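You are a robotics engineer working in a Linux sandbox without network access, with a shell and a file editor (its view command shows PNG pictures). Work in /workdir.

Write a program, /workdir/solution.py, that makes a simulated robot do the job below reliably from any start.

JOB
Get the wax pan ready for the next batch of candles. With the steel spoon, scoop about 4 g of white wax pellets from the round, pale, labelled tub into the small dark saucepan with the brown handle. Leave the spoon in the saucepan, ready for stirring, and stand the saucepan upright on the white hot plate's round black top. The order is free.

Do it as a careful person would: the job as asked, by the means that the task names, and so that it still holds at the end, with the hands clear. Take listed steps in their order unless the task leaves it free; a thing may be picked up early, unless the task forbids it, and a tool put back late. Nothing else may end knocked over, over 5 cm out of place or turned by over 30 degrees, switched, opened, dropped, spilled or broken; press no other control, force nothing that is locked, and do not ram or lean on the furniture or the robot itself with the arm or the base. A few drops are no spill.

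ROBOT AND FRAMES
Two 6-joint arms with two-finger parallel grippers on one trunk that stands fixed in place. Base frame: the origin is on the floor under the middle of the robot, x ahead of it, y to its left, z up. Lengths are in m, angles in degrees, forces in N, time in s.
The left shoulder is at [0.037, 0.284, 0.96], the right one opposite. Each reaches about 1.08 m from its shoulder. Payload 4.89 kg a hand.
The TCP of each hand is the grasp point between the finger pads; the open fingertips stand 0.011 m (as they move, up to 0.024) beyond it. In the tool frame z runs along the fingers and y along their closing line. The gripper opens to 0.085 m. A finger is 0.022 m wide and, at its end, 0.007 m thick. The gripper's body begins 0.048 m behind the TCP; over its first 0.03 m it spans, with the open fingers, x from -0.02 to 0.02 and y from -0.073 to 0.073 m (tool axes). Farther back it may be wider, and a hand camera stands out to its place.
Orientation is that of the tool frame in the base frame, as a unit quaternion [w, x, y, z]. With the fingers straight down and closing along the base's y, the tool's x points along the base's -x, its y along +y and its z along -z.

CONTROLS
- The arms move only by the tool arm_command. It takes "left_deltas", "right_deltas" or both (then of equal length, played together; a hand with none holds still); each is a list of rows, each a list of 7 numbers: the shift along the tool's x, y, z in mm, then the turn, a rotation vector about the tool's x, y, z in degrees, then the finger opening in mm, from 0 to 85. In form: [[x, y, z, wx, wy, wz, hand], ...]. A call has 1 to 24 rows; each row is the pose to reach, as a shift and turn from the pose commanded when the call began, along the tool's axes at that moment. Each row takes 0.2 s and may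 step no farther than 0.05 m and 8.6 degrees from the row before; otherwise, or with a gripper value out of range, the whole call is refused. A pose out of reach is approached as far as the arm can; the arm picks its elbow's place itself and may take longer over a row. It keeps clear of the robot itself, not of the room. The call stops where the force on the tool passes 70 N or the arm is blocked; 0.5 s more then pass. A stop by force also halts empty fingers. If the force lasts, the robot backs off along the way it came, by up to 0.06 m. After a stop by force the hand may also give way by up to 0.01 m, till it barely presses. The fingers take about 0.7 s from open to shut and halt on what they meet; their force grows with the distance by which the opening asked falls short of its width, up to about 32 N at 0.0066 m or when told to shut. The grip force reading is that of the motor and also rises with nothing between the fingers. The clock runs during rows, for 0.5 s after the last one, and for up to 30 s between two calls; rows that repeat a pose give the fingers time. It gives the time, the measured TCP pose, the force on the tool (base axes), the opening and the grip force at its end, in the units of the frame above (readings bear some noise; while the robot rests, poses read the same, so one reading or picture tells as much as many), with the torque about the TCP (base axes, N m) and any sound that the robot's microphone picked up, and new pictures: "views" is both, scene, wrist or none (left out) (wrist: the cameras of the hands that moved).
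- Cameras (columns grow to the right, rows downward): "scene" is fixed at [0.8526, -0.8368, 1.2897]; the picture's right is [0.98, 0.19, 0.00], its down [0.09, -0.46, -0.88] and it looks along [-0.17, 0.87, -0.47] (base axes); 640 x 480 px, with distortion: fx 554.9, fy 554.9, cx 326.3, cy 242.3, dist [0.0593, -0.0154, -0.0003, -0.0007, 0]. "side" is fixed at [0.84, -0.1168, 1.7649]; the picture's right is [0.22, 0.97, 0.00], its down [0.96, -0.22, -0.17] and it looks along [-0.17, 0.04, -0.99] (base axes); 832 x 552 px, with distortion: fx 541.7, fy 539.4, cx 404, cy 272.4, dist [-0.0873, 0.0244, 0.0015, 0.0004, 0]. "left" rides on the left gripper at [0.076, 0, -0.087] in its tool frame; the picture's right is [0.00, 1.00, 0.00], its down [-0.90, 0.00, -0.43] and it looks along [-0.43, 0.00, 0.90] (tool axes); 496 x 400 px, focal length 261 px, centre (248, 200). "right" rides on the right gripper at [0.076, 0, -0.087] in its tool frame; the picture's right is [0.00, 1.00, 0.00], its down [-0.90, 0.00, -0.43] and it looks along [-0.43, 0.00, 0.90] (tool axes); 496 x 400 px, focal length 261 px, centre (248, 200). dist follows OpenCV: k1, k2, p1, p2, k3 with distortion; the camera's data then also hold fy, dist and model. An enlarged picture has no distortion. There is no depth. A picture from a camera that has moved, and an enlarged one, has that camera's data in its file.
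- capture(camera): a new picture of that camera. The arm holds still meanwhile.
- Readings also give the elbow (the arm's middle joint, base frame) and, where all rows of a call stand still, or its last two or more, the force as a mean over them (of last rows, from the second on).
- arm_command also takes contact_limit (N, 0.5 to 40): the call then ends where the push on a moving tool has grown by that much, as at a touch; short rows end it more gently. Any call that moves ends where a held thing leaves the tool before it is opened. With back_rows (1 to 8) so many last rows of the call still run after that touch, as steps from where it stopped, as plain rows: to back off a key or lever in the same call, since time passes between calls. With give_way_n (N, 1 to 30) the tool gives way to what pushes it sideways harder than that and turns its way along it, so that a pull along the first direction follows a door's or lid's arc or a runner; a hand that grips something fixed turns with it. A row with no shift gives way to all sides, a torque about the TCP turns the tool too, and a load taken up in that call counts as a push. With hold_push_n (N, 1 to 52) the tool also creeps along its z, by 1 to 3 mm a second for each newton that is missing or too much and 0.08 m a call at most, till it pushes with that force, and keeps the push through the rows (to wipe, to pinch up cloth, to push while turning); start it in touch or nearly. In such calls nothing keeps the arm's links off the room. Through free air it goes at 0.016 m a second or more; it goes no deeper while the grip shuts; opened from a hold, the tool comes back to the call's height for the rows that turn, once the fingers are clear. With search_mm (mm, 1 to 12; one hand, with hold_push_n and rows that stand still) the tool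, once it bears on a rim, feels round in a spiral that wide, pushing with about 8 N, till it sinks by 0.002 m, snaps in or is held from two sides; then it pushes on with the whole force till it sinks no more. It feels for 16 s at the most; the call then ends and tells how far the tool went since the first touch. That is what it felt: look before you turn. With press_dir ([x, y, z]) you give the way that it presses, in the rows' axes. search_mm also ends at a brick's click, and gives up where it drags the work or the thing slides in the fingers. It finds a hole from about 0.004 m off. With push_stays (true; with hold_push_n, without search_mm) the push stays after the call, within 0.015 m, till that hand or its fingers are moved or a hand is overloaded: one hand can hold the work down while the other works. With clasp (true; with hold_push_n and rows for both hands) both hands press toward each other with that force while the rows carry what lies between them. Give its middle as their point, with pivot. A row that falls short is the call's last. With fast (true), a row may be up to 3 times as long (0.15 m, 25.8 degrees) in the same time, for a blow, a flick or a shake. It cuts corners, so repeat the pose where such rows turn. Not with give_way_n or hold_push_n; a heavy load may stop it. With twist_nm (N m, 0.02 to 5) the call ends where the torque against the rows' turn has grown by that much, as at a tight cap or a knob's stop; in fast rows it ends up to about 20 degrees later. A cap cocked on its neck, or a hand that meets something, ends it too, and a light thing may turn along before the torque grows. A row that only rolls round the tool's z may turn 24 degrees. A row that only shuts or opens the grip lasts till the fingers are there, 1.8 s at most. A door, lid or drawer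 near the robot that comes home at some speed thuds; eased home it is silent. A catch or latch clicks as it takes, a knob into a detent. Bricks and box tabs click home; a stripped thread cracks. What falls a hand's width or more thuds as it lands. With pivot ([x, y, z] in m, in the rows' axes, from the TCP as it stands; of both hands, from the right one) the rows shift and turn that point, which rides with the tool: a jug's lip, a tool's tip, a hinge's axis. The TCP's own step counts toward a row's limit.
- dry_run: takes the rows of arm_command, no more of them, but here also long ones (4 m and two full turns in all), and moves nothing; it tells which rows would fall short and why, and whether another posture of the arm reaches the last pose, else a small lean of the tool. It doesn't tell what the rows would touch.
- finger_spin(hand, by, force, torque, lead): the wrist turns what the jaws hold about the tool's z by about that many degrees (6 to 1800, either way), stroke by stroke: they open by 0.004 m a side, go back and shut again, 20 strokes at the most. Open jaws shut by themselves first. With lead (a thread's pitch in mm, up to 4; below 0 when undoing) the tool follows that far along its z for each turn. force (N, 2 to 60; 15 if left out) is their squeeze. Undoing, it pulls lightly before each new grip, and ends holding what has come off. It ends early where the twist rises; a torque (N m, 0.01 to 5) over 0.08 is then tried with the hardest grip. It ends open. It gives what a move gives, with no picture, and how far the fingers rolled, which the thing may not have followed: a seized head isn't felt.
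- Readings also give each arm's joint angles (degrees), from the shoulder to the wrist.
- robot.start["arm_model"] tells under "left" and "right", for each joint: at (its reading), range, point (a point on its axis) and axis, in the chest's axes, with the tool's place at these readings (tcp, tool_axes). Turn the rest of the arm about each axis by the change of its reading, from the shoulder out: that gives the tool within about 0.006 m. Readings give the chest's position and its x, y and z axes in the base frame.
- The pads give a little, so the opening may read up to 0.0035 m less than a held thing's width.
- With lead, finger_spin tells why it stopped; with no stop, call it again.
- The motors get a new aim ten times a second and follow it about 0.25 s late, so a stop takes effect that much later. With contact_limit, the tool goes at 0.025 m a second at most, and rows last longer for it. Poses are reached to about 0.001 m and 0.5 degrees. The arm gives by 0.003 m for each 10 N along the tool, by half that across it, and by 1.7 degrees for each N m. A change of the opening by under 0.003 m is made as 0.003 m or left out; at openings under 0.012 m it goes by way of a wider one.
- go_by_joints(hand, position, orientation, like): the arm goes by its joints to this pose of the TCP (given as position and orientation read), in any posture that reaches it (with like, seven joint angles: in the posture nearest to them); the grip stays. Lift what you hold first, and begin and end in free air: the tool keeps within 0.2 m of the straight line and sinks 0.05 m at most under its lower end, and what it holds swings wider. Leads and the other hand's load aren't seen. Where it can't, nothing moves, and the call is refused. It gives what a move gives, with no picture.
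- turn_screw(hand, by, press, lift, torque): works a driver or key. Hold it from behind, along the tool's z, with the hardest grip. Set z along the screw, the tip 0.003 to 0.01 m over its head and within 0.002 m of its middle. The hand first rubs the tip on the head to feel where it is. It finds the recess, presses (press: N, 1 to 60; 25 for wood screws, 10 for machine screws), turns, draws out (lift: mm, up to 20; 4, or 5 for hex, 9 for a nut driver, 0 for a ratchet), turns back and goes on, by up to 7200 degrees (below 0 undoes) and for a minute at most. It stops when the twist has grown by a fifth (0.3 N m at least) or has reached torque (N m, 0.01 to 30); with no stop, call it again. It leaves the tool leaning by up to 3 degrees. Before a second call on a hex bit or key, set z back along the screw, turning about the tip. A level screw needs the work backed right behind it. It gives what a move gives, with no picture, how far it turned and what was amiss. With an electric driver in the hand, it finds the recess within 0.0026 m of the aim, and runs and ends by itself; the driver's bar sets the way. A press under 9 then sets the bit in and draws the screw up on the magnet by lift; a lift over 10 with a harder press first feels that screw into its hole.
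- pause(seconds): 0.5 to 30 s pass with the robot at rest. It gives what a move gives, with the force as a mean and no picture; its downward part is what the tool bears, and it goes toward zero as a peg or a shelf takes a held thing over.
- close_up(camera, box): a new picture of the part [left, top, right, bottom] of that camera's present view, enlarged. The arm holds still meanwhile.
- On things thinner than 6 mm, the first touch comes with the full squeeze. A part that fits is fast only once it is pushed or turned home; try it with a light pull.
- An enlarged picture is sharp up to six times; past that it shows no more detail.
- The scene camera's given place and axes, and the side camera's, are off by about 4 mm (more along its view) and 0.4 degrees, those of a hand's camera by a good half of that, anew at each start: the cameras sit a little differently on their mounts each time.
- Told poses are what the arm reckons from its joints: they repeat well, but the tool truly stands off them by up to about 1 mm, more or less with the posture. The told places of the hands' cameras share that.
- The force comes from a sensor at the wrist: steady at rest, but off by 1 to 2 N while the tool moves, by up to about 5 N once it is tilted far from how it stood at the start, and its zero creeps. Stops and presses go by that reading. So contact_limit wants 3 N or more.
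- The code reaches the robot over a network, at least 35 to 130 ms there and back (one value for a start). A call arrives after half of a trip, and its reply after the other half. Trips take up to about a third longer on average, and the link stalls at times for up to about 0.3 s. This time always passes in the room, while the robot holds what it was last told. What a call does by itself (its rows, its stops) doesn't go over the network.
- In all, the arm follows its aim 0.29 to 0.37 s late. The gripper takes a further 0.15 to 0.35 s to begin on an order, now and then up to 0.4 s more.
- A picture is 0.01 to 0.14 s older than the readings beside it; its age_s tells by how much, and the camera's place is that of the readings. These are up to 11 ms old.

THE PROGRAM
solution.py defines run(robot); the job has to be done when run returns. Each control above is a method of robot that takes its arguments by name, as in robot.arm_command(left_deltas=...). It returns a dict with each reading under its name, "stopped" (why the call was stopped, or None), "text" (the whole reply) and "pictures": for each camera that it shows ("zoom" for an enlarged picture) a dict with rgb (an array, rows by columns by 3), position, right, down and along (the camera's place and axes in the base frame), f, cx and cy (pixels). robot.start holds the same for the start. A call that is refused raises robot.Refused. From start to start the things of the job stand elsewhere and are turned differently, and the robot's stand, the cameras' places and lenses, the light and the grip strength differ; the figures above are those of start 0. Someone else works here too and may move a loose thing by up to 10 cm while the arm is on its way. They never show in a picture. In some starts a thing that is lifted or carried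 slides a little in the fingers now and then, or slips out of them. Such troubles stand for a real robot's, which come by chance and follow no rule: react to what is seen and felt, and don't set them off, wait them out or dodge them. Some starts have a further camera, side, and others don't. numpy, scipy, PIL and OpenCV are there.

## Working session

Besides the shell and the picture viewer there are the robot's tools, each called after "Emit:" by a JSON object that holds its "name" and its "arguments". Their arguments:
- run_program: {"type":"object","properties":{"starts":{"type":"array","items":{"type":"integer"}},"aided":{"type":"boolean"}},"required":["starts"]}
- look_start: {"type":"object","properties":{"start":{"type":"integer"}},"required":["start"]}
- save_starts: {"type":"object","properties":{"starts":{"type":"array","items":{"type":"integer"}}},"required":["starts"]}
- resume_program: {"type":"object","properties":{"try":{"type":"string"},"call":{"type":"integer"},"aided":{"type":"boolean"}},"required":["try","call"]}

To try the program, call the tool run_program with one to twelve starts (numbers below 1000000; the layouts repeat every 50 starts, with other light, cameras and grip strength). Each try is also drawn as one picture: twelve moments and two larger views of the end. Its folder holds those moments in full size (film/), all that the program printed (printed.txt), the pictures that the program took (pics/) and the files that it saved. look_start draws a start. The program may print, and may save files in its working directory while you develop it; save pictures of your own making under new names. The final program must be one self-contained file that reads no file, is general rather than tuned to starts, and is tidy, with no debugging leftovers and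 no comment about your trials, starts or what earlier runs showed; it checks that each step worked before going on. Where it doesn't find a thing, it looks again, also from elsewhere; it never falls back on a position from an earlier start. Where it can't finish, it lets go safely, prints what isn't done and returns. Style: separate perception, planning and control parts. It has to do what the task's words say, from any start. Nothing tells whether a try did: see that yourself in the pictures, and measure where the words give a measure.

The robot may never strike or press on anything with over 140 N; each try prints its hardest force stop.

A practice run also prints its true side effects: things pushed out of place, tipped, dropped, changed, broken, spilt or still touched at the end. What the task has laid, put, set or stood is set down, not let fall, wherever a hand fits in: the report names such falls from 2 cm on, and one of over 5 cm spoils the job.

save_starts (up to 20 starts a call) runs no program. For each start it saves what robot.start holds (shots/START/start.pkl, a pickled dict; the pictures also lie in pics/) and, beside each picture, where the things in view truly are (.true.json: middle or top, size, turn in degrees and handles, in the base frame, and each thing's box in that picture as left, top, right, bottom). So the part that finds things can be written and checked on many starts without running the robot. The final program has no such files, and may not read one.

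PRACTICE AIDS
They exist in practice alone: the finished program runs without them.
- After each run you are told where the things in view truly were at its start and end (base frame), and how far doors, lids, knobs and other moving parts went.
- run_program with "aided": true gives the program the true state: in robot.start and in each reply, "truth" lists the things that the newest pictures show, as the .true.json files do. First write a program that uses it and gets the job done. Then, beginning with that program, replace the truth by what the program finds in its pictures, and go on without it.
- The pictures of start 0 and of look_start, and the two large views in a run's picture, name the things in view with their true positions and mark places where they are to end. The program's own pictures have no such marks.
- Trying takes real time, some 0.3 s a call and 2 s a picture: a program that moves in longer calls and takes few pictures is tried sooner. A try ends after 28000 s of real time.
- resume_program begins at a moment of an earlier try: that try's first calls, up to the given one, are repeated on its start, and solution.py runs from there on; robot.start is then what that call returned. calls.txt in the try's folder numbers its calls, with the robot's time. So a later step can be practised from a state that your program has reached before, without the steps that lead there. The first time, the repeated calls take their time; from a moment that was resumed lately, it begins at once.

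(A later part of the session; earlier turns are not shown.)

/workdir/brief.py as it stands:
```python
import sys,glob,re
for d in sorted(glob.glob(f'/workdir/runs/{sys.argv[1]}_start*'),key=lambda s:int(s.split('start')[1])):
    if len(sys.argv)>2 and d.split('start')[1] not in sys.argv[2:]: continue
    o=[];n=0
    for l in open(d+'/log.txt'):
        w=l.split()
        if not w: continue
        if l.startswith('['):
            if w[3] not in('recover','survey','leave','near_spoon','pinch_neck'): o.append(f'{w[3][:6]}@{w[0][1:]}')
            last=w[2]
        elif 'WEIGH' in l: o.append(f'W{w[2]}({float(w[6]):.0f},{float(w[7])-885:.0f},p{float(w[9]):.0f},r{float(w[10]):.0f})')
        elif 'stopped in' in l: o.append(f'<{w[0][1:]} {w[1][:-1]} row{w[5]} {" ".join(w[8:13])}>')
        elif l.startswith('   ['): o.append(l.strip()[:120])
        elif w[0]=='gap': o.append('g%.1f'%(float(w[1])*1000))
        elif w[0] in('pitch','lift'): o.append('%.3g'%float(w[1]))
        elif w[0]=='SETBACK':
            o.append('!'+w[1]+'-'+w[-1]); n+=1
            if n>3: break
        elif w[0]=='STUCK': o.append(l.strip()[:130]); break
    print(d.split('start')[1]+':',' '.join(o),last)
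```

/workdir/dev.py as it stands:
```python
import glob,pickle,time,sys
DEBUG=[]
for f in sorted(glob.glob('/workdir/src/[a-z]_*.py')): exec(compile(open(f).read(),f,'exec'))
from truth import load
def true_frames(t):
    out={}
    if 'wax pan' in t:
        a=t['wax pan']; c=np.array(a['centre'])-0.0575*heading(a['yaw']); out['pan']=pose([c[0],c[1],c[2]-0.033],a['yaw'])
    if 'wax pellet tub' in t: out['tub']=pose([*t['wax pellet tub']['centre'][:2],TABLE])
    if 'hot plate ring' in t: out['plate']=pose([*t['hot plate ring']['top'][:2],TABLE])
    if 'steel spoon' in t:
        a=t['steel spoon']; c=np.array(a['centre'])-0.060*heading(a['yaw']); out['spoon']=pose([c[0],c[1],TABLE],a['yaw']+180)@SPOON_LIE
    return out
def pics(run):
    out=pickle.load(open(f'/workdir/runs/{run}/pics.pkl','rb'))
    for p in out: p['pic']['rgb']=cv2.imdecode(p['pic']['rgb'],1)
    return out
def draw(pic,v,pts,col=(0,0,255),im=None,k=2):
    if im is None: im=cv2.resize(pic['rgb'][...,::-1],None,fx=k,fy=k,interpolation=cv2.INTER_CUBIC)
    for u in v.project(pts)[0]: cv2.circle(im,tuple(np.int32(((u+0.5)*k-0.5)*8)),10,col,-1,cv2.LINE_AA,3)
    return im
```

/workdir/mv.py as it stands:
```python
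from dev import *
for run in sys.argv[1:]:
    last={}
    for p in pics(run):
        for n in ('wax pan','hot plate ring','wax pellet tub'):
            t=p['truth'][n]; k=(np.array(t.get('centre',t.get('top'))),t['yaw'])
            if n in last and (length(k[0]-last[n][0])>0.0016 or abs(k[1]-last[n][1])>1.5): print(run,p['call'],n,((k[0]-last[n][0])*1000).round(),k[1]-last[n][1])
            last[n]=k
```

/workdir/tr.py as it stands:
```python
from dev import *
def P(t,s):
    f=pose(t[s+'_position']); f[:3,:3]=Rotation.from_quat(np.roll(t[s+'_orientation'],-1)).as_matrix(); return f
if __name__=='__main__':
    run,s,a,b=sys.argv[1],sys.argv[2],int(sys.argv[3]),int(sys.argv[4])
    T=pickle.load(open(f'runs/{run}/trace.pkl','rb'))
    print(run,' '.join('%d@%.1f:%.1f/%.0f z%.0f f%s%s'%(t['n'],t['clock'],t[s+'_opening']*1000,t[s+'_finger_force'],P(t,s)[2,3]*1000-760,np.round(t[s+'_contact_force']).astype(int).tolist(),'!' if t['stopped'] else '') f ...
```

Emit:
{"name": "run_program", "arguments": {"starts": [2,6,12,13,14,15,16,53,54,57,58,59], "aided": true}}

```text
start 2: the program ran to its end; ended at 222 s after 113 calls; force stops 0; side effects: none; picture: runs/030_start2/film.png
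truly, at the start (base frame, m): steel spoon middle [0.829, -0.201, 0.769], turned -96.0 degrees; wax pellet tub middle [0.702, -0.305, 0.798], turned -147.0 degrees; wax pan middle [0.64, -0.029, 0.793], turned -140.0 degrees; hot plate ring top [0.916, -0.054, 0.826], turned -97.0 degrees
truly, at the end (base frame, m): steel spoon middle [0.897, -0.091, 0.87], turned -125.0 degrees; wax pellet tub middle [0.7, -0.295, 0.798], turned -147.0 degrees; wax pan middle [0.897, -0.008, 0.858], turned 110.0 degrees; hot plate ring top [0.917, -0.055, 0.826], turned -97.0 degrees; hot plate middle [0.912, -0.053, 0.793], turned -94.0 degrees; hot plate knob middle [0.827, -0.073, 0.792], turned to 0.0 degrees (shut 0.0, open 240.0); square felt mat middle [0.921, -0.052, 0.761], its own corners [[0.839, 0.052, 0.761], [0.819, -0.134, 0.761], [1.001, -0.154, 0.761], [1.021, 0.032, 0.761]], 100% lying open; wax-filled foil mould middle [0.906, -0.255, 0.767], turned 86.0 degrees; foil mould middle [0.966, -0.197, 0.767], turned 138.0 degrees; foil mould middle [0.946, -0.242, 0.767], turned 122.0 degrees; foil mould middle [0.995, -0.227, 0.767], turned -142.0 degrees; foil mould middle [0.962, -0.29, 0.767], turned -76.0 degrees; foil mould middle [0.998, -0.268, 0.767], turned -94.0 degrees; hot plate cord middle [1.024, 0.219, 0.797]; lilac paint jar lid middle [1.108, 0.146, 0.817], turned -83.0 degrees; orange pen middle [1.162, 0.009, 0.835], turned -167.0 degrees
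truly, parts that move: hot plate knob turns from 0 (shut) to 240 (open) degrees: 0 at the start, 0 to 0 on the way, 0 at the end
Done, with about 3.9 g of pellets.

start 6: the program ran to its end; ended at 191 s after 93 calls; force stops 0; side effects: none; picture: runs/030_start6/film.png
truly, at the start (base frame, m): steel spoon middle [0.866, -0.012, 0.769], turned -84.0 degrees; wax pellet tub middle [0.633, -0.177, 0.798], turned 50.0 degrees; wax pan middle [0.676, 0.21, 0.793], turned -121.0 degrees; hot plate ring top [0.919, 0.151, 0.826], turned -84.0 degrees
truly, at the end (base frame, m): steel spoon middle [0.926, 0.109, 0.87], turned -83.0 degrees; wax pellet tub middle [0.63, -0.167, 0.798], turned 50.0 degrees; wax pan middle [0.9, 0.197, 0.858], turned 110.0 degrees; hot plate ring top [0.92, 0.15, 0.826], turned -84.0 degrees; hot plate middle [0.915, 0.151, 0.794], turned -81.0 degrees; hot plate knob middle [0.836, 0.112, 0.792], turned to 0.0 degrees (shut 0.0, open 240.0); square felt mat middle [0.923, 0.154, 0.761], its own corners [[0.821, 0.236, 0.761], [0.842, 0.051, 0.761], [1.024, 0.071, 0.761], [1.002, 0.257, 0.761]], 100% lying open; lilac paint jar lid middle [1.063, 0.388, 0.817], turned -70.0 degrees; hot plate cord middle [0.965, 0.441, 0.797]; orange pen middle [1.146, 0.266, 0.835], turned -155.0 degrees; foil mould middle [0.999, 0.022, 0.767], turned 151.0 degrees; yellow pen middle [1.146, 0.28, 0.834], turned -74.0 degrees; pink marker middle [1.152, 0.263, 0.837], turned 71.0 degrees; pencil middle [1.146, 0.289, 0.838], turned -126.0 degrees; stencil brush middle [1.154, 0.286, 0.863], turned 166.0 degrees; lilac paint jar middle [1.063, 0.388, 0.79], turned -70.0 degrees
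truly, parts that move: hot plate knob turns from 0 (shut) to 240 (open) degrees: 0 at the start, 0 to 0 on the way, 0 at the end; blue socket switch turns from -13 (shut) to 13 (open) degrees: 13 at the start, 13 to 13 on the way, 13 at the end; second yellow socket switch turns from -13 (shut) to 13 (open) degrees: 13 at the start, 13 to 13 on the way, 13 at the end
Done, with about 4.1 g of pellets.

start 12: the program ran to its end; ended at 228 s after 112 calls; force stops 0; side effects: none; picture: runs/030_start12/film.png
truly, at the start (base frame, m): steel spoon middle [0.901, -0.23, 0.769], turned -95.0 degrees; wax pellet tub middle [0.689, -0.28, 0.798], turned -1.0 degrees; wax pan middle [0.722, 0.14, 0.793], turned -144.0 degrees; hot plate ring top [0.987, -0.082, 0.826], turned -96.0 degrees
truly, at the end (base frame, m): steel spoon middle [0.987, -0.122, 0.871], turned -92.0 degrees; wax pellet tub middle [0.686, -0.27, 0.798], turned -2.0 degrees; wax pan middle [0.969, -0.034, 0.858], turned 110.0 degrees; hot plate ring top [0.987, -0.082, 0.826], turned -96.0 degrees; hot plate middle [0.982, -0.08, 0.794], turned -94.0 degrees; hot plate knob middle [0.897, -0.101, 0.792], turned to -0.0 degrees (shut 0.0, open 240.0); square felt mat middle [0.991, -0.08, 0.761], its own corners [[0.908, 0.023, 0.761], [0.89, -0.163, 0.761], [1.072, -0.181, 0.761], [1.09, 0.005, 0.761]], 100% lying open; foil mould middle [1.038, -0.225, 0.767], turned 139.0 degrees; wax-filled foil mould middle [0.979, -0.283, 0.767], turned 87.0 degrees; foil mould middle [1.018, -0.269, 0.767], turned 123.0 degrees; lilac paint jar lid middle [1.175, 0.121, 0.817], turned -82.0 degrees; hot plate cord middle [1.091, 0.193, 0.798]; foil mould middle [1.067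, -0.254, 0.767], turned -141.0 degrees; orange pen middle [1.232, -0.016, 0.835], turned -166.0 degrees; yellow pen middle [1.234, -0.002, 0.834], turned -86.0 degrees; pencil middle [1.237, 0.007, 0.838], turned -138.0 degrees
truly, parts that move: hot plate knob turns from 0 (shut) to 240 (open) degrees: 0 at the start, 0 to 0 on the way, -0 at the end; blue socket switch turns from -13 (shut) to 13 (open) degrees: 13 at the start, 13 to 13 on the way, 13 at the end; second yellow socket switch turns from -13 (shut) to 13 (open) degrees: 13 at the start, 13 to 13 on the way, 13 at the end; green socket switch turns from -13 (shut) to 13 (open) degrees: 13 at the start, 13 to 13 on the way, 13 at the end; red socket switch turns from -13 (shut) to 13 (open) degrees: 13 at the start, 13 to 13 on the way, 13 at the end
Done, with about 4.1 g of pellets.

start 13: the program ran to its end; ended at 197 s after 100 calls; force stops 0; side effects: none; picture: runs/030_start13/film.png
truly, at the start (base frame, m): steel spoon middle [0.827, -0.215, 0.769], turned -95.0 degrees; wax pellet tub middle [0.592, -0.25, 0.798], turned 9.0 degrees; wax pan middle [0.713, 0.181, 0.793], turned 60.0 degrees; hot plate ring top [0.912, -0.066, 0.826], turned -96.0 degrees; hot plate knob middle [0.822, -0.086, 0.792], turned to 0.0 degrees (shut 0.0, open 240.0); wax-filled foil mould middle [0.906, -0.267, 0.767], turned 87.0 degrees; hot plate middle [0.907, -0.064, 0.794], turned -93.0 degrees; phone charger middle [0.877, 0.407, 0.771], turned -98.0 degrees
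truly, at the end (base frame, m): steel spoon middle [0.923, -0.104, 0.87], turned -62.0 degrees; wax pellet tub middle [0.589, -0.238, 0.798], turned 9.0 degrees; wax pan middle [0.914, -0.016, 0.858], turned 84.0 degrees; hot plate ring top [0.912, -0.066, 0.826], turned -96.0 degrees; hot plate middle [0.907, -0.064, 0.793], turned -93.0 degrees; hot plate knob middle [0.822, -0.086, 0.792], turned to 0.0 degrees (shut 0.0, open 240.0); square felt mat middle [0.916, -0.063, 0.761], its own corners [[0.832, 0.038, 0.761], [0.816, -0.148, 0.761], [0.998, -0.164, 0.761], [1.014, 0.022, 0.761]], 100% lying open; lilac paint jar lid middle [1.099, 0.138, 0.817], turned -81.0 degrees; orange pen middle [1.156, 0.003, 0.835], turned -166.0 degrees; hot plate cord middle [1.014, 0.21, 0.797]; yellow pen middle [1.159, 0.016, 0.834], turned -85.0 degrees; pink marker middle [1.162, -0.002, 0.837], turned 60.0 degrees; stencil brush middle [1.169, 0.021, 0.863], turned 155.0 degrees; lilac paint jar middle [1.099, 0.138, 0.79], turned -81.0 degrees; screwdriver middle [1.172, 0.006, 0.839], turned 150.0 degrees; foil mould middle [0.964, -0.208, 0.767], turned 139.0 degrees
truly, parts that move: hot plate knob turns from 0 (shut) to 240 (open) degrees: 0 at the start, 0 to 0 on the way, 0 at the end; blue socket switch turns from -13 (shut) to 13 (open) degrees: 13 at the start, 13 to 13 on the way, 13 at the end
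Done, with about 4.2 g of pellets.

start 14: the program ran to its end; ended at 265 s after 131 calls; force stops 0; side effects: none; picture: runs/030_start14/film.png
truly, at the start (base frame, m): steel spoon middle [0.899, -0.218, 0.769], turned -96.0 degrees; wax pellet tub middle [0.705, -0.02, 0.798], turned 16.0 degrees; wax pan middle [0.767, 0.245, 0.793], turned 75.0 degrees; hot plate ring top [0.985, -0.07, 0.826], turned -96.0 degrees
truly, at the end (base frame, m): steel spoon middle [0.967, -0.103, 0.87], turned -120.0 degrees; wax pellet tub middle [0.72, -0.006, 0.798], turned 16.0 degrees; wax pan middle [0.974, -0.017, 0.859], turned 100.0 degrees; hot plate ring top [0.985, -0.07, 0.826], turned -96.0 degrees; hot plate knob middle [0.895, -0.089, 0.792], turned to -0.0 degrees (shut 0.0, open 240.0); hot plate middle [0.98, -0.068, 0.793], turned -94.0 degrees; square felt mat middle [0.989, -0.068, 0.761], its own corners [[0.906, 0.035, 0.761], [0.888, -0.151, 0.761], [1.07, -0.169, 0.761], [1.088, 0.017, 0.761]], 100% lying open; wax-filled foil mould middle [0.977, -0.272, 0.767], turned 87.0 degrees; foil mould middle [1.016, -0.258, 0.767], turned 122.0 degrees; foil mould middle [1.036, -0.213, 0.767], turned 139.0 degrees; foil mould middle [1.065, -0.243, 0.767], turned -141.0 degrees; foil mould middle [1.033, -0.306, 0.767], turned -75.0 degrees; lilac paint jar lid middle [1.174, 0.132, 0.817], turned -82.0 degrees; hot plate cord middle [1.09, 0.204, 0.798]; foil mould middle [1.068, -0.284, 0.767], turned -93.0 degrees; orange pen middle [1.23, -0.005, 0.835], turned -167.0 degrees
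truly, parts that move: hot plate knob turns from 0 (shut) to 240 (open) degrees: 0 at the start, 0 to 0 on the way, -0 at the end; blue socket switch turns from -13 (shut) to 13 (open) degrees: 13 at the start, 13 to 13 on the way, 13 at the end
The spoon slipped out of the fingers; looking again.
Done, with about 4.0 g of pellets.

start 15: the program ran to its end; ended at 538 s after 205 calls; force stops 0; side effects: none; picture: runs/030_start15/film.png
truly, at the start (base frame, m): steel spoon middle [0.853, -0.231, 0.769], turned -94.0 degrees; wax pellet tub middle [0.735, -0.28, 0.798], turned -46.0 degrees; wax pan middle [0.669, 0.073, 0.793], turned 53.0 degrees; hot plate ring top [0.935, -0.081, 0.826], turned -94.0 degrees
truly, at the end (base frame, m): steel spoon middle [0.703, -0.28, 0.831], turned 169.0 degrees; wax pellet tub middle [0.743, -0.271, 0.798], turned -46.0 degrees; wax pan middle [0.669, 0.073, 0.793], turned 53.0 degrees; hot plate ring top [0.933, -0.075, 0.826], turned -99.0 degrees; hot plate knob middle [0.842, -0.089, 0.792], turned to 0.0 degrees (shut 0.0, open 240.0); hot plate middle [0.928, -0.072, 0.794], turned -96.0 degrees
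truly, parts that move: hot plate knob turns from 0 (shut) to 240 (open) degrees: 0 at the start, 0 to 0 on the way, 0 at the end; blue socket switch turns from -13 (shut) to 13 (open) degrees: 13 at the start, 13 to 13 on the way, 13 at the end; second yellow socket switch turns from -13 (shut) to 13 (open) degrees: 13 at the start, 13 to 13 on the way, 13 at the end; green socket switch turns from -13 (shut) to 13 (open) degrees: 13 at the start, 13 to 13 on the way, 13 at the end
The spoon slipped out of the fingers; looking again.
The spoon is no longer in its place; looking again.
The spoon is no longer in its place; looking again.
The spoon is no longer in its place; looking again.
The spoon is no longer in its place; looking again.
The spoon was not between the fingers; looking again.
The spoon is no longer in its place; looking again.
Stopping: found no spoon.
Not done: the pellets in the pan; the spoon in the pan; the pan on the hot plate.

start 16: the program ran to its end; ended at 244 s after 114 calls; force stops 0; side effects: none; picture: runs/030_start16/film.png
truly, at the start (base frame, m): steel spoon middle [0.895, -0.207, 0.769], turned -94.0 degrees; wax pellet tub middle [0.669, -0.281, 0.798], turned -170.0 degrees; wax pan middle [0.697, 0.024, 0.793], turned -37.0 degrees; hot plate ring top [0.978, -0.058, 0.826], turned -95.0 degrees
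truly, at the end (base frame, m): steel spoon middle [0.974, -0.099, 0.87], turned -101.0 degrees; wax pellet tub middle [0.668, -0.281, 0.798], turned -170.0 degrees; wax pan middle [0.96, -0.011, 0.858], turned 110.0 degrees; hot plate ring top [0.978, -0.058, 0.826], turned -95.0 degrees; hot plate middle [0.974, -0.056, 0.793], turned -93.0 degrees; hot plate knob middle [0.889, -0.079, 0.792], turned to 0.0 degrees (shut 0.0, open 240.0); square felt mat middle [0.983, -0.055, 0.761], its own corners [[0.898, 0.046, 0.761], [0.884, -0.141, 0.761], [1.065, -0.155, 0.761], [1.08, 0.031, 0.761]], 100% lying open; foil mould middle [1.032, -0.2, 0.767], turned 140.0 degrees; wax-filled foil mould middle [0.975, -0.259, 0.767], turned 88.0 degrees; foil mould middle [1.013, -0.245, 0.767], turned 124.0 degrees; foil mould middle [1.062, -0.228, 0.767], turned -140.0 degrees; lilac paint jar lid middle [1.164, 0.148, 0.817], turned -81.0 degrees; hot plate cord middle [1.078, 0.219, 0.798]; orange pen middle [1.222, 0.013, 0.835], turned -165.0 degrees; foil mould middle [1.032, -0.292, 0.767], turned -74.0 degrees; yellow pen middle [1.225, 0.026, 0.834], turned -85.0 degrees
truly, parts that move: hot plate knob turns from 0 (shut) to 240 (open) degrees: 0 at the start, 0 to 0 on the way, 0 at the end; blue socket switch turns from -13 (shut) to 13 (open) degrees: 13 at the start, 13 to 13 on the way, 13 at the end
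Done, with about 4.0 g of pellets.

start 53: the program ran to its end; ended at 201 s after 102 calls; force stops 0; side effects: none; picture: runs/030_start53/film.png
truly, at the start (base frame, m): steel spoon middle [0.866, -0.174, 0.769], turned -93.0 degrees; wax pellet tub middle [0.612, -0.255, 0.798], turned -75.0 degrees; wax pan middle [0.698, 0.148, 0.793], turned 66.0 degrees; hot plate ring top [0.946, -0.023, 0.826], turned -94.0 degrees; hot plate knob middle [0.856, -0.046, 0.792], turned to 0.0 degrees (shut 0.0, open 240.0)
truly, at the end (base frame, m): steel spoon middle [0.948, -0.061, 0.87], turned -76.0 degrees; wax pellet tub middle [0.608, -0.244, 0.798], turned -75.0 degrees; wax pan middle [0.942, 0.03, 0.858], turned 90.0 degrees; hot plate ring top [0.946, -0.023, 0.826], turned -94.0 degrees; hot plate middle [0.941, -0.021, 0.794], turned -91.0 degrees; hot plate knob middle [0.856, -0.046, 0.792], turned to 0.0 degrees (shut 0.0, open 240.0); square felt mat middle [0.949, -0.02, 0.761], its own corners [[0.862, 0.079, 0.761], [0.853, -0.108, 0.761], [1.035, -0.118, 0.761], [1.045, 0.069, 0.761]], 100% lying open; wax-filled foil mould middle [0.947, -0.224, 0.767], turned 89.0 degrees; foil mould middle [1.003, -0.163, 0.767], turned 141.0 degrees; lilac paint jar lid middle [1.126, 0.188, 0.817], turned -79.0 degrees; foil mould middle [0.985, -0.208, 0.767], turned 125.0 degrees; hot plate cord middle [1.038, 0.257, 0.797]; orange pen middle [1.188, 0.054, 0.835], turned -164.0 degrees; yellow pen middle [1.19, 0.067, 0.834], turned -83.0 degrees; pencil middle [1.192, 0.077, 0.838], turned -135.0 degrees; pink marker middle [1.194, 0.049, 0.837], turned 62.0 degrees
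truly, parts that move: hot plate knob turns from 0 (shut) to 240 (open) degrees: 0 at the start, 0 to 0 on the way, 0 at the end
Done, with about 4.1 g of pellets.

start 54: the program ran to its end; ended at 230 s after 112 calls; force stops 0; side effects: wax pan is still touched; picture: runs/030_start54/film.png
truly, at the start (base frame, m): steel spoon middle [0.837, -0.093, 0.769], turned -86.0 degrees; wax pellet tub middle [0.608, -0.304, 0.798], turned -87.0 degrees; wax pan middle [0.686, 0.322, 0.793], turned 47.0 degrees; hot plate ring top [0.897, 0.067, 0.826], turned -86.0 degrees
truly, at the end (base frame, m): steel spoon middle [0.791, 0.125, 0.895], turned -94.0 degrees; wax pellet tub middle [0.604, -0.29, 0.798], turned -88.0 degrees; wax pan middle [0.819, 0.21, 0.88], turned 63.0 degrees; hot plate ring top [0.897, 0.067, 0.826], turned -86.0 degrees; hot plate cord middle [0.953, 0.356, 0.798]; hot plate knob middle [0.811, 0.033, 0.792], turned to -0.0 degrees (shut 0.0, open 240.0); hot plate middle [0.892, 0.069, 0.794], turned -84.0 degrees; square felt mat middle [0.9, 0.071, 0.761], its own corners [[0.801, 0.158, 0.761], [0.816, -0.029, 0.761], [0.997, -0.015, 0.761], [0.983, 0.171, 0.761]], 100% lying open; lilac paint jar lid middle [1.049, 0.299, 0.817], turned -72.0 degrees; gel medium jar lid middle [0.941, 0.423, 0.792], turned -61.0 degrees; gel medium jar middle [0.941, 0.423, 0.777], turned -61.0 degrees; white paint jar middle [1.011, 0.368, 0.784], turned -120.0 degrees; lilac paint jar middle [1.049, 0.299, 0.79], turned -72.0 degrees; foil mould middle [0.972, -0.064, 0.767], turned 149.0 degrees; wax-filled foil mould middle [0.924, -0.132, 0.767], turned 97.0 degrees; foil mould middle [0.96, -0.112, 0.767],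 turned 132.0 degrees
truly, parts that move: hot plate knob turns from 0 (shut) to 240 (open) degrees: 0 at the start, 0 to 0 on the way, -0 at the end; second yellow socket switch turns from -13 (shut) to 13 (open) degrees: 13 at the start, 13 to 13 on the way, 13 at the end; blue socket switch turns from -13 (shut) to 13 (open) degrees: 13 at the start, 13 to 13 on the way, 13 at the end; green socket switch turns from -13 (shut) to 13 (open) degrees: 13 at the start, 13 to 13 on the way, 13 at the end
The pan slipped out of the fingers; looking again.
CRASH ^^^^^^^^^^^^^^
  File "solution.py", line 1622, in call
    if time.time()-T0>CAP: raise KeyError('real-time cap')
                           ^^^^^^^^^^^^^^^^^^^^^^^^^^^^^^^
KeyError: 'real-time cap'

start 57: the program ran to its end; ended at 241 s after 125 calls; force stops 0; side effects: none; picture: runs/030_start57/film.png
truly, at the start (base frame, m): steel spoon middle [0.916, -0.086, 0.769], turned -88.0 degrees; wax pellet tub middle [0.683, -0.024, 0.798], turned -96.0 degrees; wax pan middle [0.733, 0.294, 0.793], turned 76.0 degrees; hot plate ring top [0.983, 0.072, 0.826], turned -89.0 degrees; phone charger middle [0.893, 0.537, 0.771], turned -91.0 degrees
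truly, at the end (base frame, m): steel spoon middle [0.966, 0.035, 0.871], turned -121.0 degrees; wax pellet tub middle [0.679, -0.009, 0.798], turned -96.0 degrees; wax pan middle [0.977, 0.123, 0.858], turned 95.0 degrees; hot plate ring top [0.983, 0.071, 0.827], turned -89.0 degrees; hot plate middle [0.978, 0.073, 0.794], turned -86.0 degrees; hot plate knob middle [0.896, 0.04, 0.792], turned to 0.0 degrees (shut 0.0, open 240.0); square felt mat middle [0.986, 0.075, 0.761], its own corners [[0.891, 0.166, 0.761], [0.898, -0.021, 0.761], [1.08, -0.016, 0.761], [1.074, 0.171, 0.761]], 100% lying open; wax-filled foil mould middle [1.001, -0.129, 0.767], turned 94.0 degrees; foil mould middle [1.038, -0.11, 0.767], turned 130.0 degrees; foil mould middle [1.052, -0.063, 0.767], turned 146.0 degrees; lilac paint jar lid middle [1.145, 0.296, 0.817], turned -75.0 degrees; hot plate cord middle [1.052, 0.358, 0.797]; orange pen middle [1.218, 0.168, 0.835], turned -159.0 degrees; foil mould middle [1.084, -0.089, 0.767], turned -134.0 degrees; yellow pen middle [1.219, 0.182, 0.834], turned -79.0 degrees; foil mould middle [1.061, -0.156, 0.767], turned -68.0 degrees
truly, parts that move: hot plate knob turns from 0 (shut) to 240 (open) degrees: 0 at the start, 0 to 0 on the way, 0 at the end; blue socket switch turns from -13 (shut) to 13 (open) degrees: 13 at the start, 13 to 13 on the way, 13 at the end
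The spoon slipped out of the fingers; looking again.
The spoon slipped out of the fingers; looking again.
Done, with about 4.0 g of pellets.

start 58: the program ran to its end; ended at 255 s after 125 calls; force stops 0; side effects: none; picture: runs/030_start58/film.png
truly, at the start (base frame, m): steel spoon middle [0.92, -0.018, 0.769], turned -85.0 degrees; wax pellet tub middle [0.714, -0.093, 0.798], turned 94.0 degrees; wax pan middle [0.749, 0.092, 0.793], turned 94.0 degrees; hot plate ring top [0.977, 0.143, 0.826], turned -86.0 degrees; hot plate knob middle [0.892, 0.107, 0.792], turned to 0.0 degrees (shut 0.0, open 240.0)
truly, at the end (base frame, m): steel spoon middle [0.945, 0.121, 0.87], turned -161.0 degrees; wax pellet tub middle [0.713, -0.09, 0.798], turned 94.0 degrees; wax pan middle [0.957, 0.189, 0.858], turned 110.0 degrees; hot plate ring top [0.977, 0.143, 0.826], turned -86.0 degrees; hot plate middle [0.972, 0.144, 0.794], turned -83.0 degrees; hot plate knob middle [0.892, 0.107, 0.792], turned to -0.0 degrees (shut 0.0, open 240.0); square felt mat middle [0.981, 0.146, 0.761], its own corners [[0.881, 0.232, 0.761], [0.897, 0.045, 0.761], [1.079, 0.061, 0.761], [1.062, 0.248, 0.761]], 100% lying open; wax-filled foil mould middle [1.007, -0.056, 0.767], turned 97.0 degrees; foil mould middle [1.042, -0.036, 0.767], turned 133.0 degrees; foil mould middle [1.054, 0.012, 0.767], turned 149.0 degrees; foil mould middle [1.088, -0.012, 0.767], turned -130.0 degrees; foil mould middle [1.068, -0.08, 0.767], turned -65.0 degrees; hot plate cord middle [1.03, 0.432, 0.797]; orange pen middle [1.206, 0.253, 0.835], turned -156.0 degrees; yellow pen middle [1.207, 0.266, 0.834], turned -75.0 degrees; foil mould middle [1.099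, -0.052, 0.767], turned -83.0 degrees
truly, parts that move: hot plate knob turns from 0 (shut) to 240 (open) degrees: 0 at the start, 0 to 0 on the way, -0 at the end
Done, with about 4.3 g of pellets.

start 59: the program ran to its end; ended at 280 s after 130 calls; force stops 0; side effects: none; picture: runs/030_start59/film.png
truly, at the start (base frame, m): steel spoon middle [0.865, -0.242, 0.769], turned -94.0 degrees; wax pellet tub middle [0.617, -0.095, 0.798], turned -101.0 degrees; wax pan middle [0.69, 0.15, 0.793], turned 88.0 degrees; hot plate ring top [0.947, -0.092, 0.826], turned -95.0 degrees; phone charger middle [0.904, 0.38, 0.771], turned -97.0 degrees; blue socket switch middle [0.954, 0.403, 0.791], turned to 13.0 degrees (shut -13.0, open 13.0); hot plate plug middle [0.986, 0.39, 0.794], turned -96.0 degrees; hot plate knob middle [0.858, -0.113, 0.792], turned to 0.0 degrees (shut 0.0, open 240.0)
truly, at the end (base frame, m): steel spoon middle [0.704, 0.071, 0.805], turned -66.0 degrees; wax pellet tub middle [0.616, -0.07, 0.798], turned -102.0 degrees; wax pan middle [0.689, 0.159, 0.793], turned 89.0 degrees; hot plate ring top [0.947, -0.092, 0.826], turned -95.0 degrees; hot plate knob middle [0.858, -0.113, 0.792], turned to -0.0 degrees (shut 0.0, open 240.0); hot plate middle [0.943, -0.089, 0.794], turned -92.0 degrees; square felt mat middle [0.951, -0.089, 0.761], its own corners [[0.866, 0.011, 0.761], [0.853, -0.175, 0.761], [1.035, -0.188, 0.761], [1.048, -0.001, 0.761]], 100% lying open; foil mould middle [1.002, -0.233, 0.767], turned 140.0 degrees; wax-filled foil mould middle [0.945, -0.293, 0.767], turned 88.0 degrees; foil mould middle [0.984, -0.278, 0.767], turned 124.0 degrees; foil mould middle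 [1.032, -0.261, 0.767], turned -139.0 degrees; foil mould middle [1.002, -0.326, 0.767], turned -74.0 degrees; foil mould middle [1.037, -0.303, 0.767], turned -92.0 degrees; wax granule bag middle [1.167, -0.15, 0.805]; foil mould middle [1.045, -0.343, 0.767], turned 51.0 degrees; foil mould middle [1.095, -0.298, 0.768], turned 6.0 degrees
truly, parts that move: blue socket switch turns from -13 (shut) to 13 (open) degrees: 13 at the start, 13 to 13 on the way, 13 at the end; hot plate knob turns from 0 (shut) to 240 (open) degrees: 0 at the start, 0 to 0 on the way, -0 at the end
The pan slipped out of the fingers; looking again.
CRASH s}, **options)
  File "solution.py", line 1622, in call
    if time.time()-T0>CAP: raise KeyError('real-time cap')
                           ^^^^^^^^^^^^^^^^^^^^^^^^^^^^^^^
KeyError: 'real-time cap'
```

```bash
cd /workdir && sed -i "s/if n>3: break/if n>9: break/; s/'pinch_neck')/'pinch_neck','pinch_edges','take_handle','check_plate','check_result','let_go')/" brief.py && python brief.py 030 | cut -c1-1100
```

```text
2: locate@10 g17.7 park_s@26 g13.3 locate@37 hand_o@43 g13.5 g2.3 W0.00(-277,-8,p26,r-1) scoop@67 W3.91(-280,-5,p27,r-0) serve@82 carry_@90 g16.9 r=4671]
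6: locate@10 g17.6 hand_o@26 g13.2 g3.2 W0.00(-96,-8,p26,r-1) scoop@47 W4.10(-102,-4,p27,r1) serve@62 carry_@70 g16.8 r=4462]
12: locate@10 g17.2 park_s@26 g13.2 locate@37 hand_o@43 g13.2 g2.4 W0.00(-276,-8,p26,r-0) scoop@66 W4.08(-280,-5,p27,r0) serve@81 carry_@89 g16.8 r=4481]
13: locate@10 park_s@16 g13.3 locate@26 hand_o@32 g13.3 g3.0 W0.00(-278,-6,p27,r-1) scoop@54 W4.19(-280,-5,p28,r1) serve@69 carry_@77 g16.6 r=4365]
14: locate@10 park_s@16 g13.2 <23 t=57.5 row9 the held thing left the> !spoon-fingers locate@24 park_s@30 g14.1 locate@40 hand_o@46 g14.1 g2.4 W0.00(-99,-7,p27,r-0) scoop@70 W3.60(-101,-4,p27,r1) scoop@85 W3.97(-99,-6,p27,r0) serve@100 carry_@108 g16.7 r=4829]
15: locate@10 park_s@16 g13.2 locate@26 hand_o@32 g13.7 g2.4 W0.00(-301,-5,p27,r-0) scoop@54 W3.47(-302,-4,p28,r1) scoop@69 <74 t=170.8 row20 the held thing left the> !spoon-fingers locate@75 park_s@81 !spoon-place locate@93 park_s@99 !spoon-place locate@111 park_s@117 !spoon-place locate@129 park_s@135 !spoon-place locate@147 park_s@153 !spoon-fingers locate@161 hand_o@167 !spoon-place STUCK found no spoon [('work', 1223), ('survey', 1263)] r=1349]
16: locate@10 g17.5 park_s@26 g13.3 locate@37 hand_o@43 g13.7 g2.3 W0.00(-276,-7,p26,r-0) scoop@68 W4.05(-286,-3,p28,r2) serve@83 carry_@91 g16.8 r=4244]
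53: locate@10 park_s@16 g12.7 locate@26 hand_o@32 g13.6 g2.4 W0.00(-239,-5,p27,r-0) scoop@56 W4.10(-241,-7,p21,r2) serve@71 carry_@79 g16.8 r=4590]
54: locate@10 park_s@16 g12.9 locate@26 hand_o@32 g13.6 g2.4 W0.00(-178,-5,p27,r-0) scoop@54 W3.79(-180,-4,p27,r0) serve@69 carry_@77 g16.8 <88 t=185.3 row5 the held thing left the> !pan-fingers carry_@99 g16.8 r=5126]
57: locate@10 park_s@16 g12.7 <23 t=56.5 row7 the held thing left the> !spoon-fingers locate@24 park_s@30 g14.0 <37 t=80.2 row6 the held thing left the> !spoon-fingers locate@38 hand_o@44 g13.5 g2.3 W0.00(-100,-4,p27,r1) scoop@67 W5.08(-100,-4,p28,r-0) 45.3 shed@82 W3.96(-100,-5,p26,r0) serve@94 carry_@102 g16.9 r=4834]
58: locate@10 g17.7 park_s@25 g13.1 locate@36 hand_o@42 g13.1 g2.3 W0.00(-98,-5,p27,r-0) scoop@67 W5.11(-100,-6,p27,r0) 45.4 shed@82 W4.27(-100,-5,p27,r-0) serve@94 carry_@102 g16.8 r=4649]
59: locate@10 park_s@16 g13.3 locate@26 hand_o@32 g13.7 g2.3 W0.00(-158,-5,p28,r-1) scoop@54 W3.45(-160,-7,p26,r1) scoop@69 W2.37(-159,-3,p28,r-2) scoop@84 W3.85(-165,-4,p27,r2) serve@99 carry_@107 g16.8 <118 t=250.6 row5 the held thing left the> !pan-fingers carry_@129 r=5156]
```

```bash
cd /workdir && sed -n '/carry_pan/,$p' runs/030_start54/log.txt | cut -c1-170 | head -34; python tr.py 030_start54 left 82 90; python tr.py 030_start59 left 112 120; python mv.py 030_start54 030_start59 030_start15; sed -n '/74 t=/,$p' runs/030_start15/log.txt | grep -v "recover\|survey\|pinch_edges" | cut -c1-150 | head -70
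```

```text
[77 t=170 r=1612] carry_pan
  track pan agree 0.86 [2.5, 2.2, 0.0] true [2.0, 2.4, 0.0]
[80 t=175 r=2121] take_handle
  feel False [0.5, -0.4, 0.8]
  gap 0.0168
  track plate agree 0.95 [-2.7, -1.3, 0.0] true [-2.0, 0.7, 0.0]
  inhand 2.5 0.0 1.1 0.0 -1.4 -0.7 0.91
  inhand 4.8 -0.3 -3.2 0.1 -3.9 -0.6 0.91
   [88 t=185.3] stopped in row 5 (left hand): the held thing left the tool; the commanded pose is now the measured one
SETBACK pan slipped out of the fingers
[88 t=185 r=3308] recover
[89 t=186 r=3414] survey
  find tub 602.9 -288.9 760.0 0.0 0.0 0.0 best agree 0.78 true 604.0 -290.0 760.0 0.0 0.0 0.0
  find pan 661.0 292.0 760.0 39.7 0.0 0.0 best agree 0.86 true 658.3 291.8 760.0 39.0 0.0 0.0
  find plate 897.9 69.2 760.0 -34.4 0.0 0.0 best agree 0.97 true 897.0 67.0 760.0 0.0 0.0 0.0
[99 t=205 r=4841] carry_pan
  track pan agree 0.85 [-0.9, 2.1, 0.0] true [1.8, 2.3, 0.0]
[102 t=216 r=5126] take_handle
  feel False [0.3, 0.1, -0.4]
  gap 0.0168
  track plate agree 0.96 [-3.3, -2.2, 0.0] true [-2.4, -0.1, 0.0]
  inhand 1.9 -0.8 3.2 0.0 -1.0 -0.8 0.91
  inhand 3.1 -0.4 1.5 0.0 -2.1 -0.8 0.91
  inhand 3.5 0.6 1.5 0.0 -2.4 0.6 0.83
Traceback (most recent call last):
  File "solution.py", line 1654, in run
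    try: main(spy)
         ~~~~^^^^^
  File "solution.py", line 1582, in run
    job.work()
    ~~~~~~~~^^
  File "solution.py", line 1235, in work
    self.carry_pan()
    ~~~~~~~~~~~~~~^^
030_start54 82@180.5:45.1/0 z49 f[1, -2, 1] 83@182.3:16.8/24 z49 f[1, -1, 1] 86@183.6:16.8/24 z56 f[0, -2, -3] 88@185.3:0.0/18 z117 f[0, -3, 0]! 89@186.5:0.0/18 z140 f[1, -3, 0]
030_start59 112@246.0:45.2/0 z48 f[1, 0, -3] 113@247.7:16.8/44 z48 f[0, 0, -3] 116@249.0:16.8/45 z57 f[1, 1, -6] 118@250.6:0.0/34 z114 f[1, 1, -3]! 119@251.7:0.0/34 z140 f[1, 1, -4]
030_start54 62 wax pellet tub [-4. 14.  0.] -1.0
030_start54 87 wax pan [0. 0. 6.] 0.0
030_start54 92 wax pan [17.  6. -6.] -8.0
030_start54 109 wax pan [-2.  0.  8.] 0.0
030_start54 111 wax pan [ 1. -1. 80.] 0.0
030_start59 62 wax pellet tub [-4. 15.  0.] -1.0
030_start59 77 wax pellet tub [13.  1.  0.] 1.0
030_start59 92 wax pellet tub [-10.   9.   0.] -1.0
030_start59 117 wax pan [0. 0. 9.] 0.0
030_start59 122 wax pan [-1.  8. -9.] 2.0
030_start15 28 hot plate ring [-2.  6.  0.] -5.0
030_start15 62 wax pellet tub [-4. 14.  0.] -1.0
030_start15 77 wax pellet tub [15. -4.  0.] 1.0
030_start15 163 wax pellet tub [-3. -1.  0.] 0.0
   [74 t=170.8] stopped in row 20 (right hand): the held thing left the tool; the commanded pose is now the measured one
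SETBACK spoon slipped out of the fingers
[75 t=171 r=566] locate_spoon
  SPOON 755.6 -270.5 794.8 -2.2 24.1 -166.4 agree 0.36 (False,) ([5.0, 1.0, -6.0], 41)
  SPOON 740.5 -271.6 791.0 -1.3 42.0 -7.5 agree 0.50 (True,) ([-3.0, -1.0, 1.0], 41)
[81 t=178 r=624] park_spoon
  track spoon agree 0.01 None true None
SETBACK spoon is no longer in its place
  find tub 745.6 -269.2 760.0 0.0 0.0 0.0 best agree 0.87 true 746.0 -270.0 760.0 0.0 0.0 0.0
  find pan 633.0 27.5 760.0 53.1 0.0 0.0 best agree 0.94 true 634.4 27.1 760.0 53.0 0.0 0.0
  find plate 930.9 -74.7 760.0 29.5 0.0 0.0 best agree 0.97 true 933.0 -75.0 760.0 0.0 0.0 0.0
  find spoon 759.7 -276.0 771.5 6.2 0.0 0.0 best agree 0.49 true 757.0 -269.0 771.5 1.0 0.0 0.0
[93 t=207 r=731] locate_spoon
  SPOON 746.6 -271.6 811.0 8.9 -5.4 -27.1 agree 0.13 (False,) ([-9.0, -12.0, -25.0], 41)
  SPOON 745.8 -270.3 793.4 -0.1 39.4 3.1 agree 0.48 (True,) ([1.0, -0.0, 1.0], 41)
[99 t=236 r=788] park_spoon
  track spoon agree 0.09 None true None
SETBACK spoon is no longer in its place
  find tub 745.3 -269.0 760.0 0.0 0.0 0.0 best agree 0.87 true 746.0 -270.0 760.0 0.0 0.0 0.0
  find pan 633.1 27.6 760.0 53.2 0.0 0.0 best agree 0.94 true 634.4 27.1 760.0 53.0 0.0 0.0
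  find plate 930.9 -74.4 760.0 29.8 0.0 0.0 best agree 0.97 true 933.0 -75.0 760.0 0.0 0.0 0.0
  find spoon 759.8 -275.6 771.5 6.1 0.0 0.0 best agree 0.50 true 757.0 -270.0 771.5 0.0 0.0 0.0
[111 t=260 r=864] locate_spoon
  SPOON 746.8 -271.3 801.8 8.4 1.5 -8.3 agree 0.14 (False,) ([-10.0, -10.0, -28.0], 41)
  SPOON 740.7 -270.7 788.8 -0.9 42.8 -1.6 agree 0.48 (True,) ([-2.0, -0.0, -1.0], 41)
[117 t=288 r=920] park_spoon
  track spoon agree 0.01 None true None
SETBACK spoon is no longer in its place
  find tub 745.5 -269.3 760.0 0.0 0.0 0.0 best agree 0.88 true 746.0 -270.0 760.0 0.0 0.0 0.0
  find pan 633.1 27.5 760.0 53.2 0.0 0.0 best agree 0.94 true 634.4 27.1 760.0 53.0 0.0 0.0
  find plate 931.2 -74.8 760.0 30.4 0.0 0.0 best agree 0.97 true 933.0 -75.0 760.0 0.0 0.0 0.0
  find spoon 759.9 -275.9 771.5 6.1 0.0 0.0 best agree 0.48 true 757.0 -270.0 771.5 0.0 0.0 0.0
[129 t=315 r=1000] locate_spoon
  SPOON 753.1 -272.1 794.5 8.1 2.9 173.5 agree 0.12 (False,) ([-3.0, -11.0, -27.0], 41)
  SPOON 751.0 -269.3 808.2 0.4 26.6 179.0 agree 0.47 (True,) ([2.0, -1.0, 10.0], 41)
[135 t=343 r=1059] park_spoon
  track spoon agree 0.22 None true None
SETBACK spoon is no longer in its place
  find tub 745.2 -269.3 760.0 0.0 0.0 0.0 best agree 0.87 true 746.0 -270.0 760.0 0.0 0.0 0.0
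  find pan 632.7 27.5 760.0 53.2 0.0 0.0 best agree 0.94 true 634.4 27.1 760.0 53.0 0.0 0.0
  find plate 931.3 -74.7 760.0 29.9 0.0 0.0 best agree 0.97 true 933.0 -75.0 760.0 0.0 0.0 0.0
  find spoon 757.2 -276.6 771.5 5.4 0.0 0.0 best agree 0.48 true 757.0 -269.0 771.5 0.0 0.0 0.0
[147 t=369 r=1133] locate_spoon
  SPOON 736.4 -261.9 840.9 13.0 -15.4 -22.3 agree 0.18 (False,) ([-16.0, -7.0, -5.0], 41)
  SPOON 749.1 -271.6 803.1 -2.4 29.4 -158.7 agree 0.49 (True,) ([1.0, -2.0, 8.0], 41)
[153 t=399 r=1199] park_spoon
  track spoon agree 0.68 [7.0, -2.0, 0.0] true [-0.9, -4.6, 31.6]
  feel False [0.1, -0.4, -0.0]
SETBACK spoon was not between the fingers
[161 t=422 r=1285] locate_spoon
  SPOON 738.4 -246.2 770.2 -3.7 6.8 12.2 agree 0.10 (False,) ([-24.0, 38.0, -57.0], 71)
  SPOON 526.3 -209.5 763.9 -101.1 0.6 -143.6 agree 0.51 (True,) ([-167.0, 130.0, -64.0], 71)
[167 t=429 r=1319] hand_over
  track spoon agree 0.27 None true None
SETBACK spoon is no longer in its place
  find tub 742.7 -270.5 760.0 0.0 0.0 0.0 best agree 0.83 true 743.0 -271.0 760.0 0.0 0.0 0.0
  find pan 633.1 27.0 760.0 53.2 0.0 0.0 best agree 0.94 true 634.4 27.1 760.0 53.0 0.0 0.0
  find plate 931.1 -74.4 760.0 29.6 0.0 0.0 best agree 0.97 true 933.0 -75.0 760.0 0.0 0.0 0.0
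  find spoon None best agree 0.20 true 761.9 -291.4 771.5 -11.0 0.0 0.0
  find spoon None best agree 0.26 true 761.9 -291.4 771.5 -11.0 0.0 0.0
  find spoon None best agree 0.30 true 761.9 -291.4 771.5 -11.0 0.0 0.0
[205 t=537 r=1593] let_go
```

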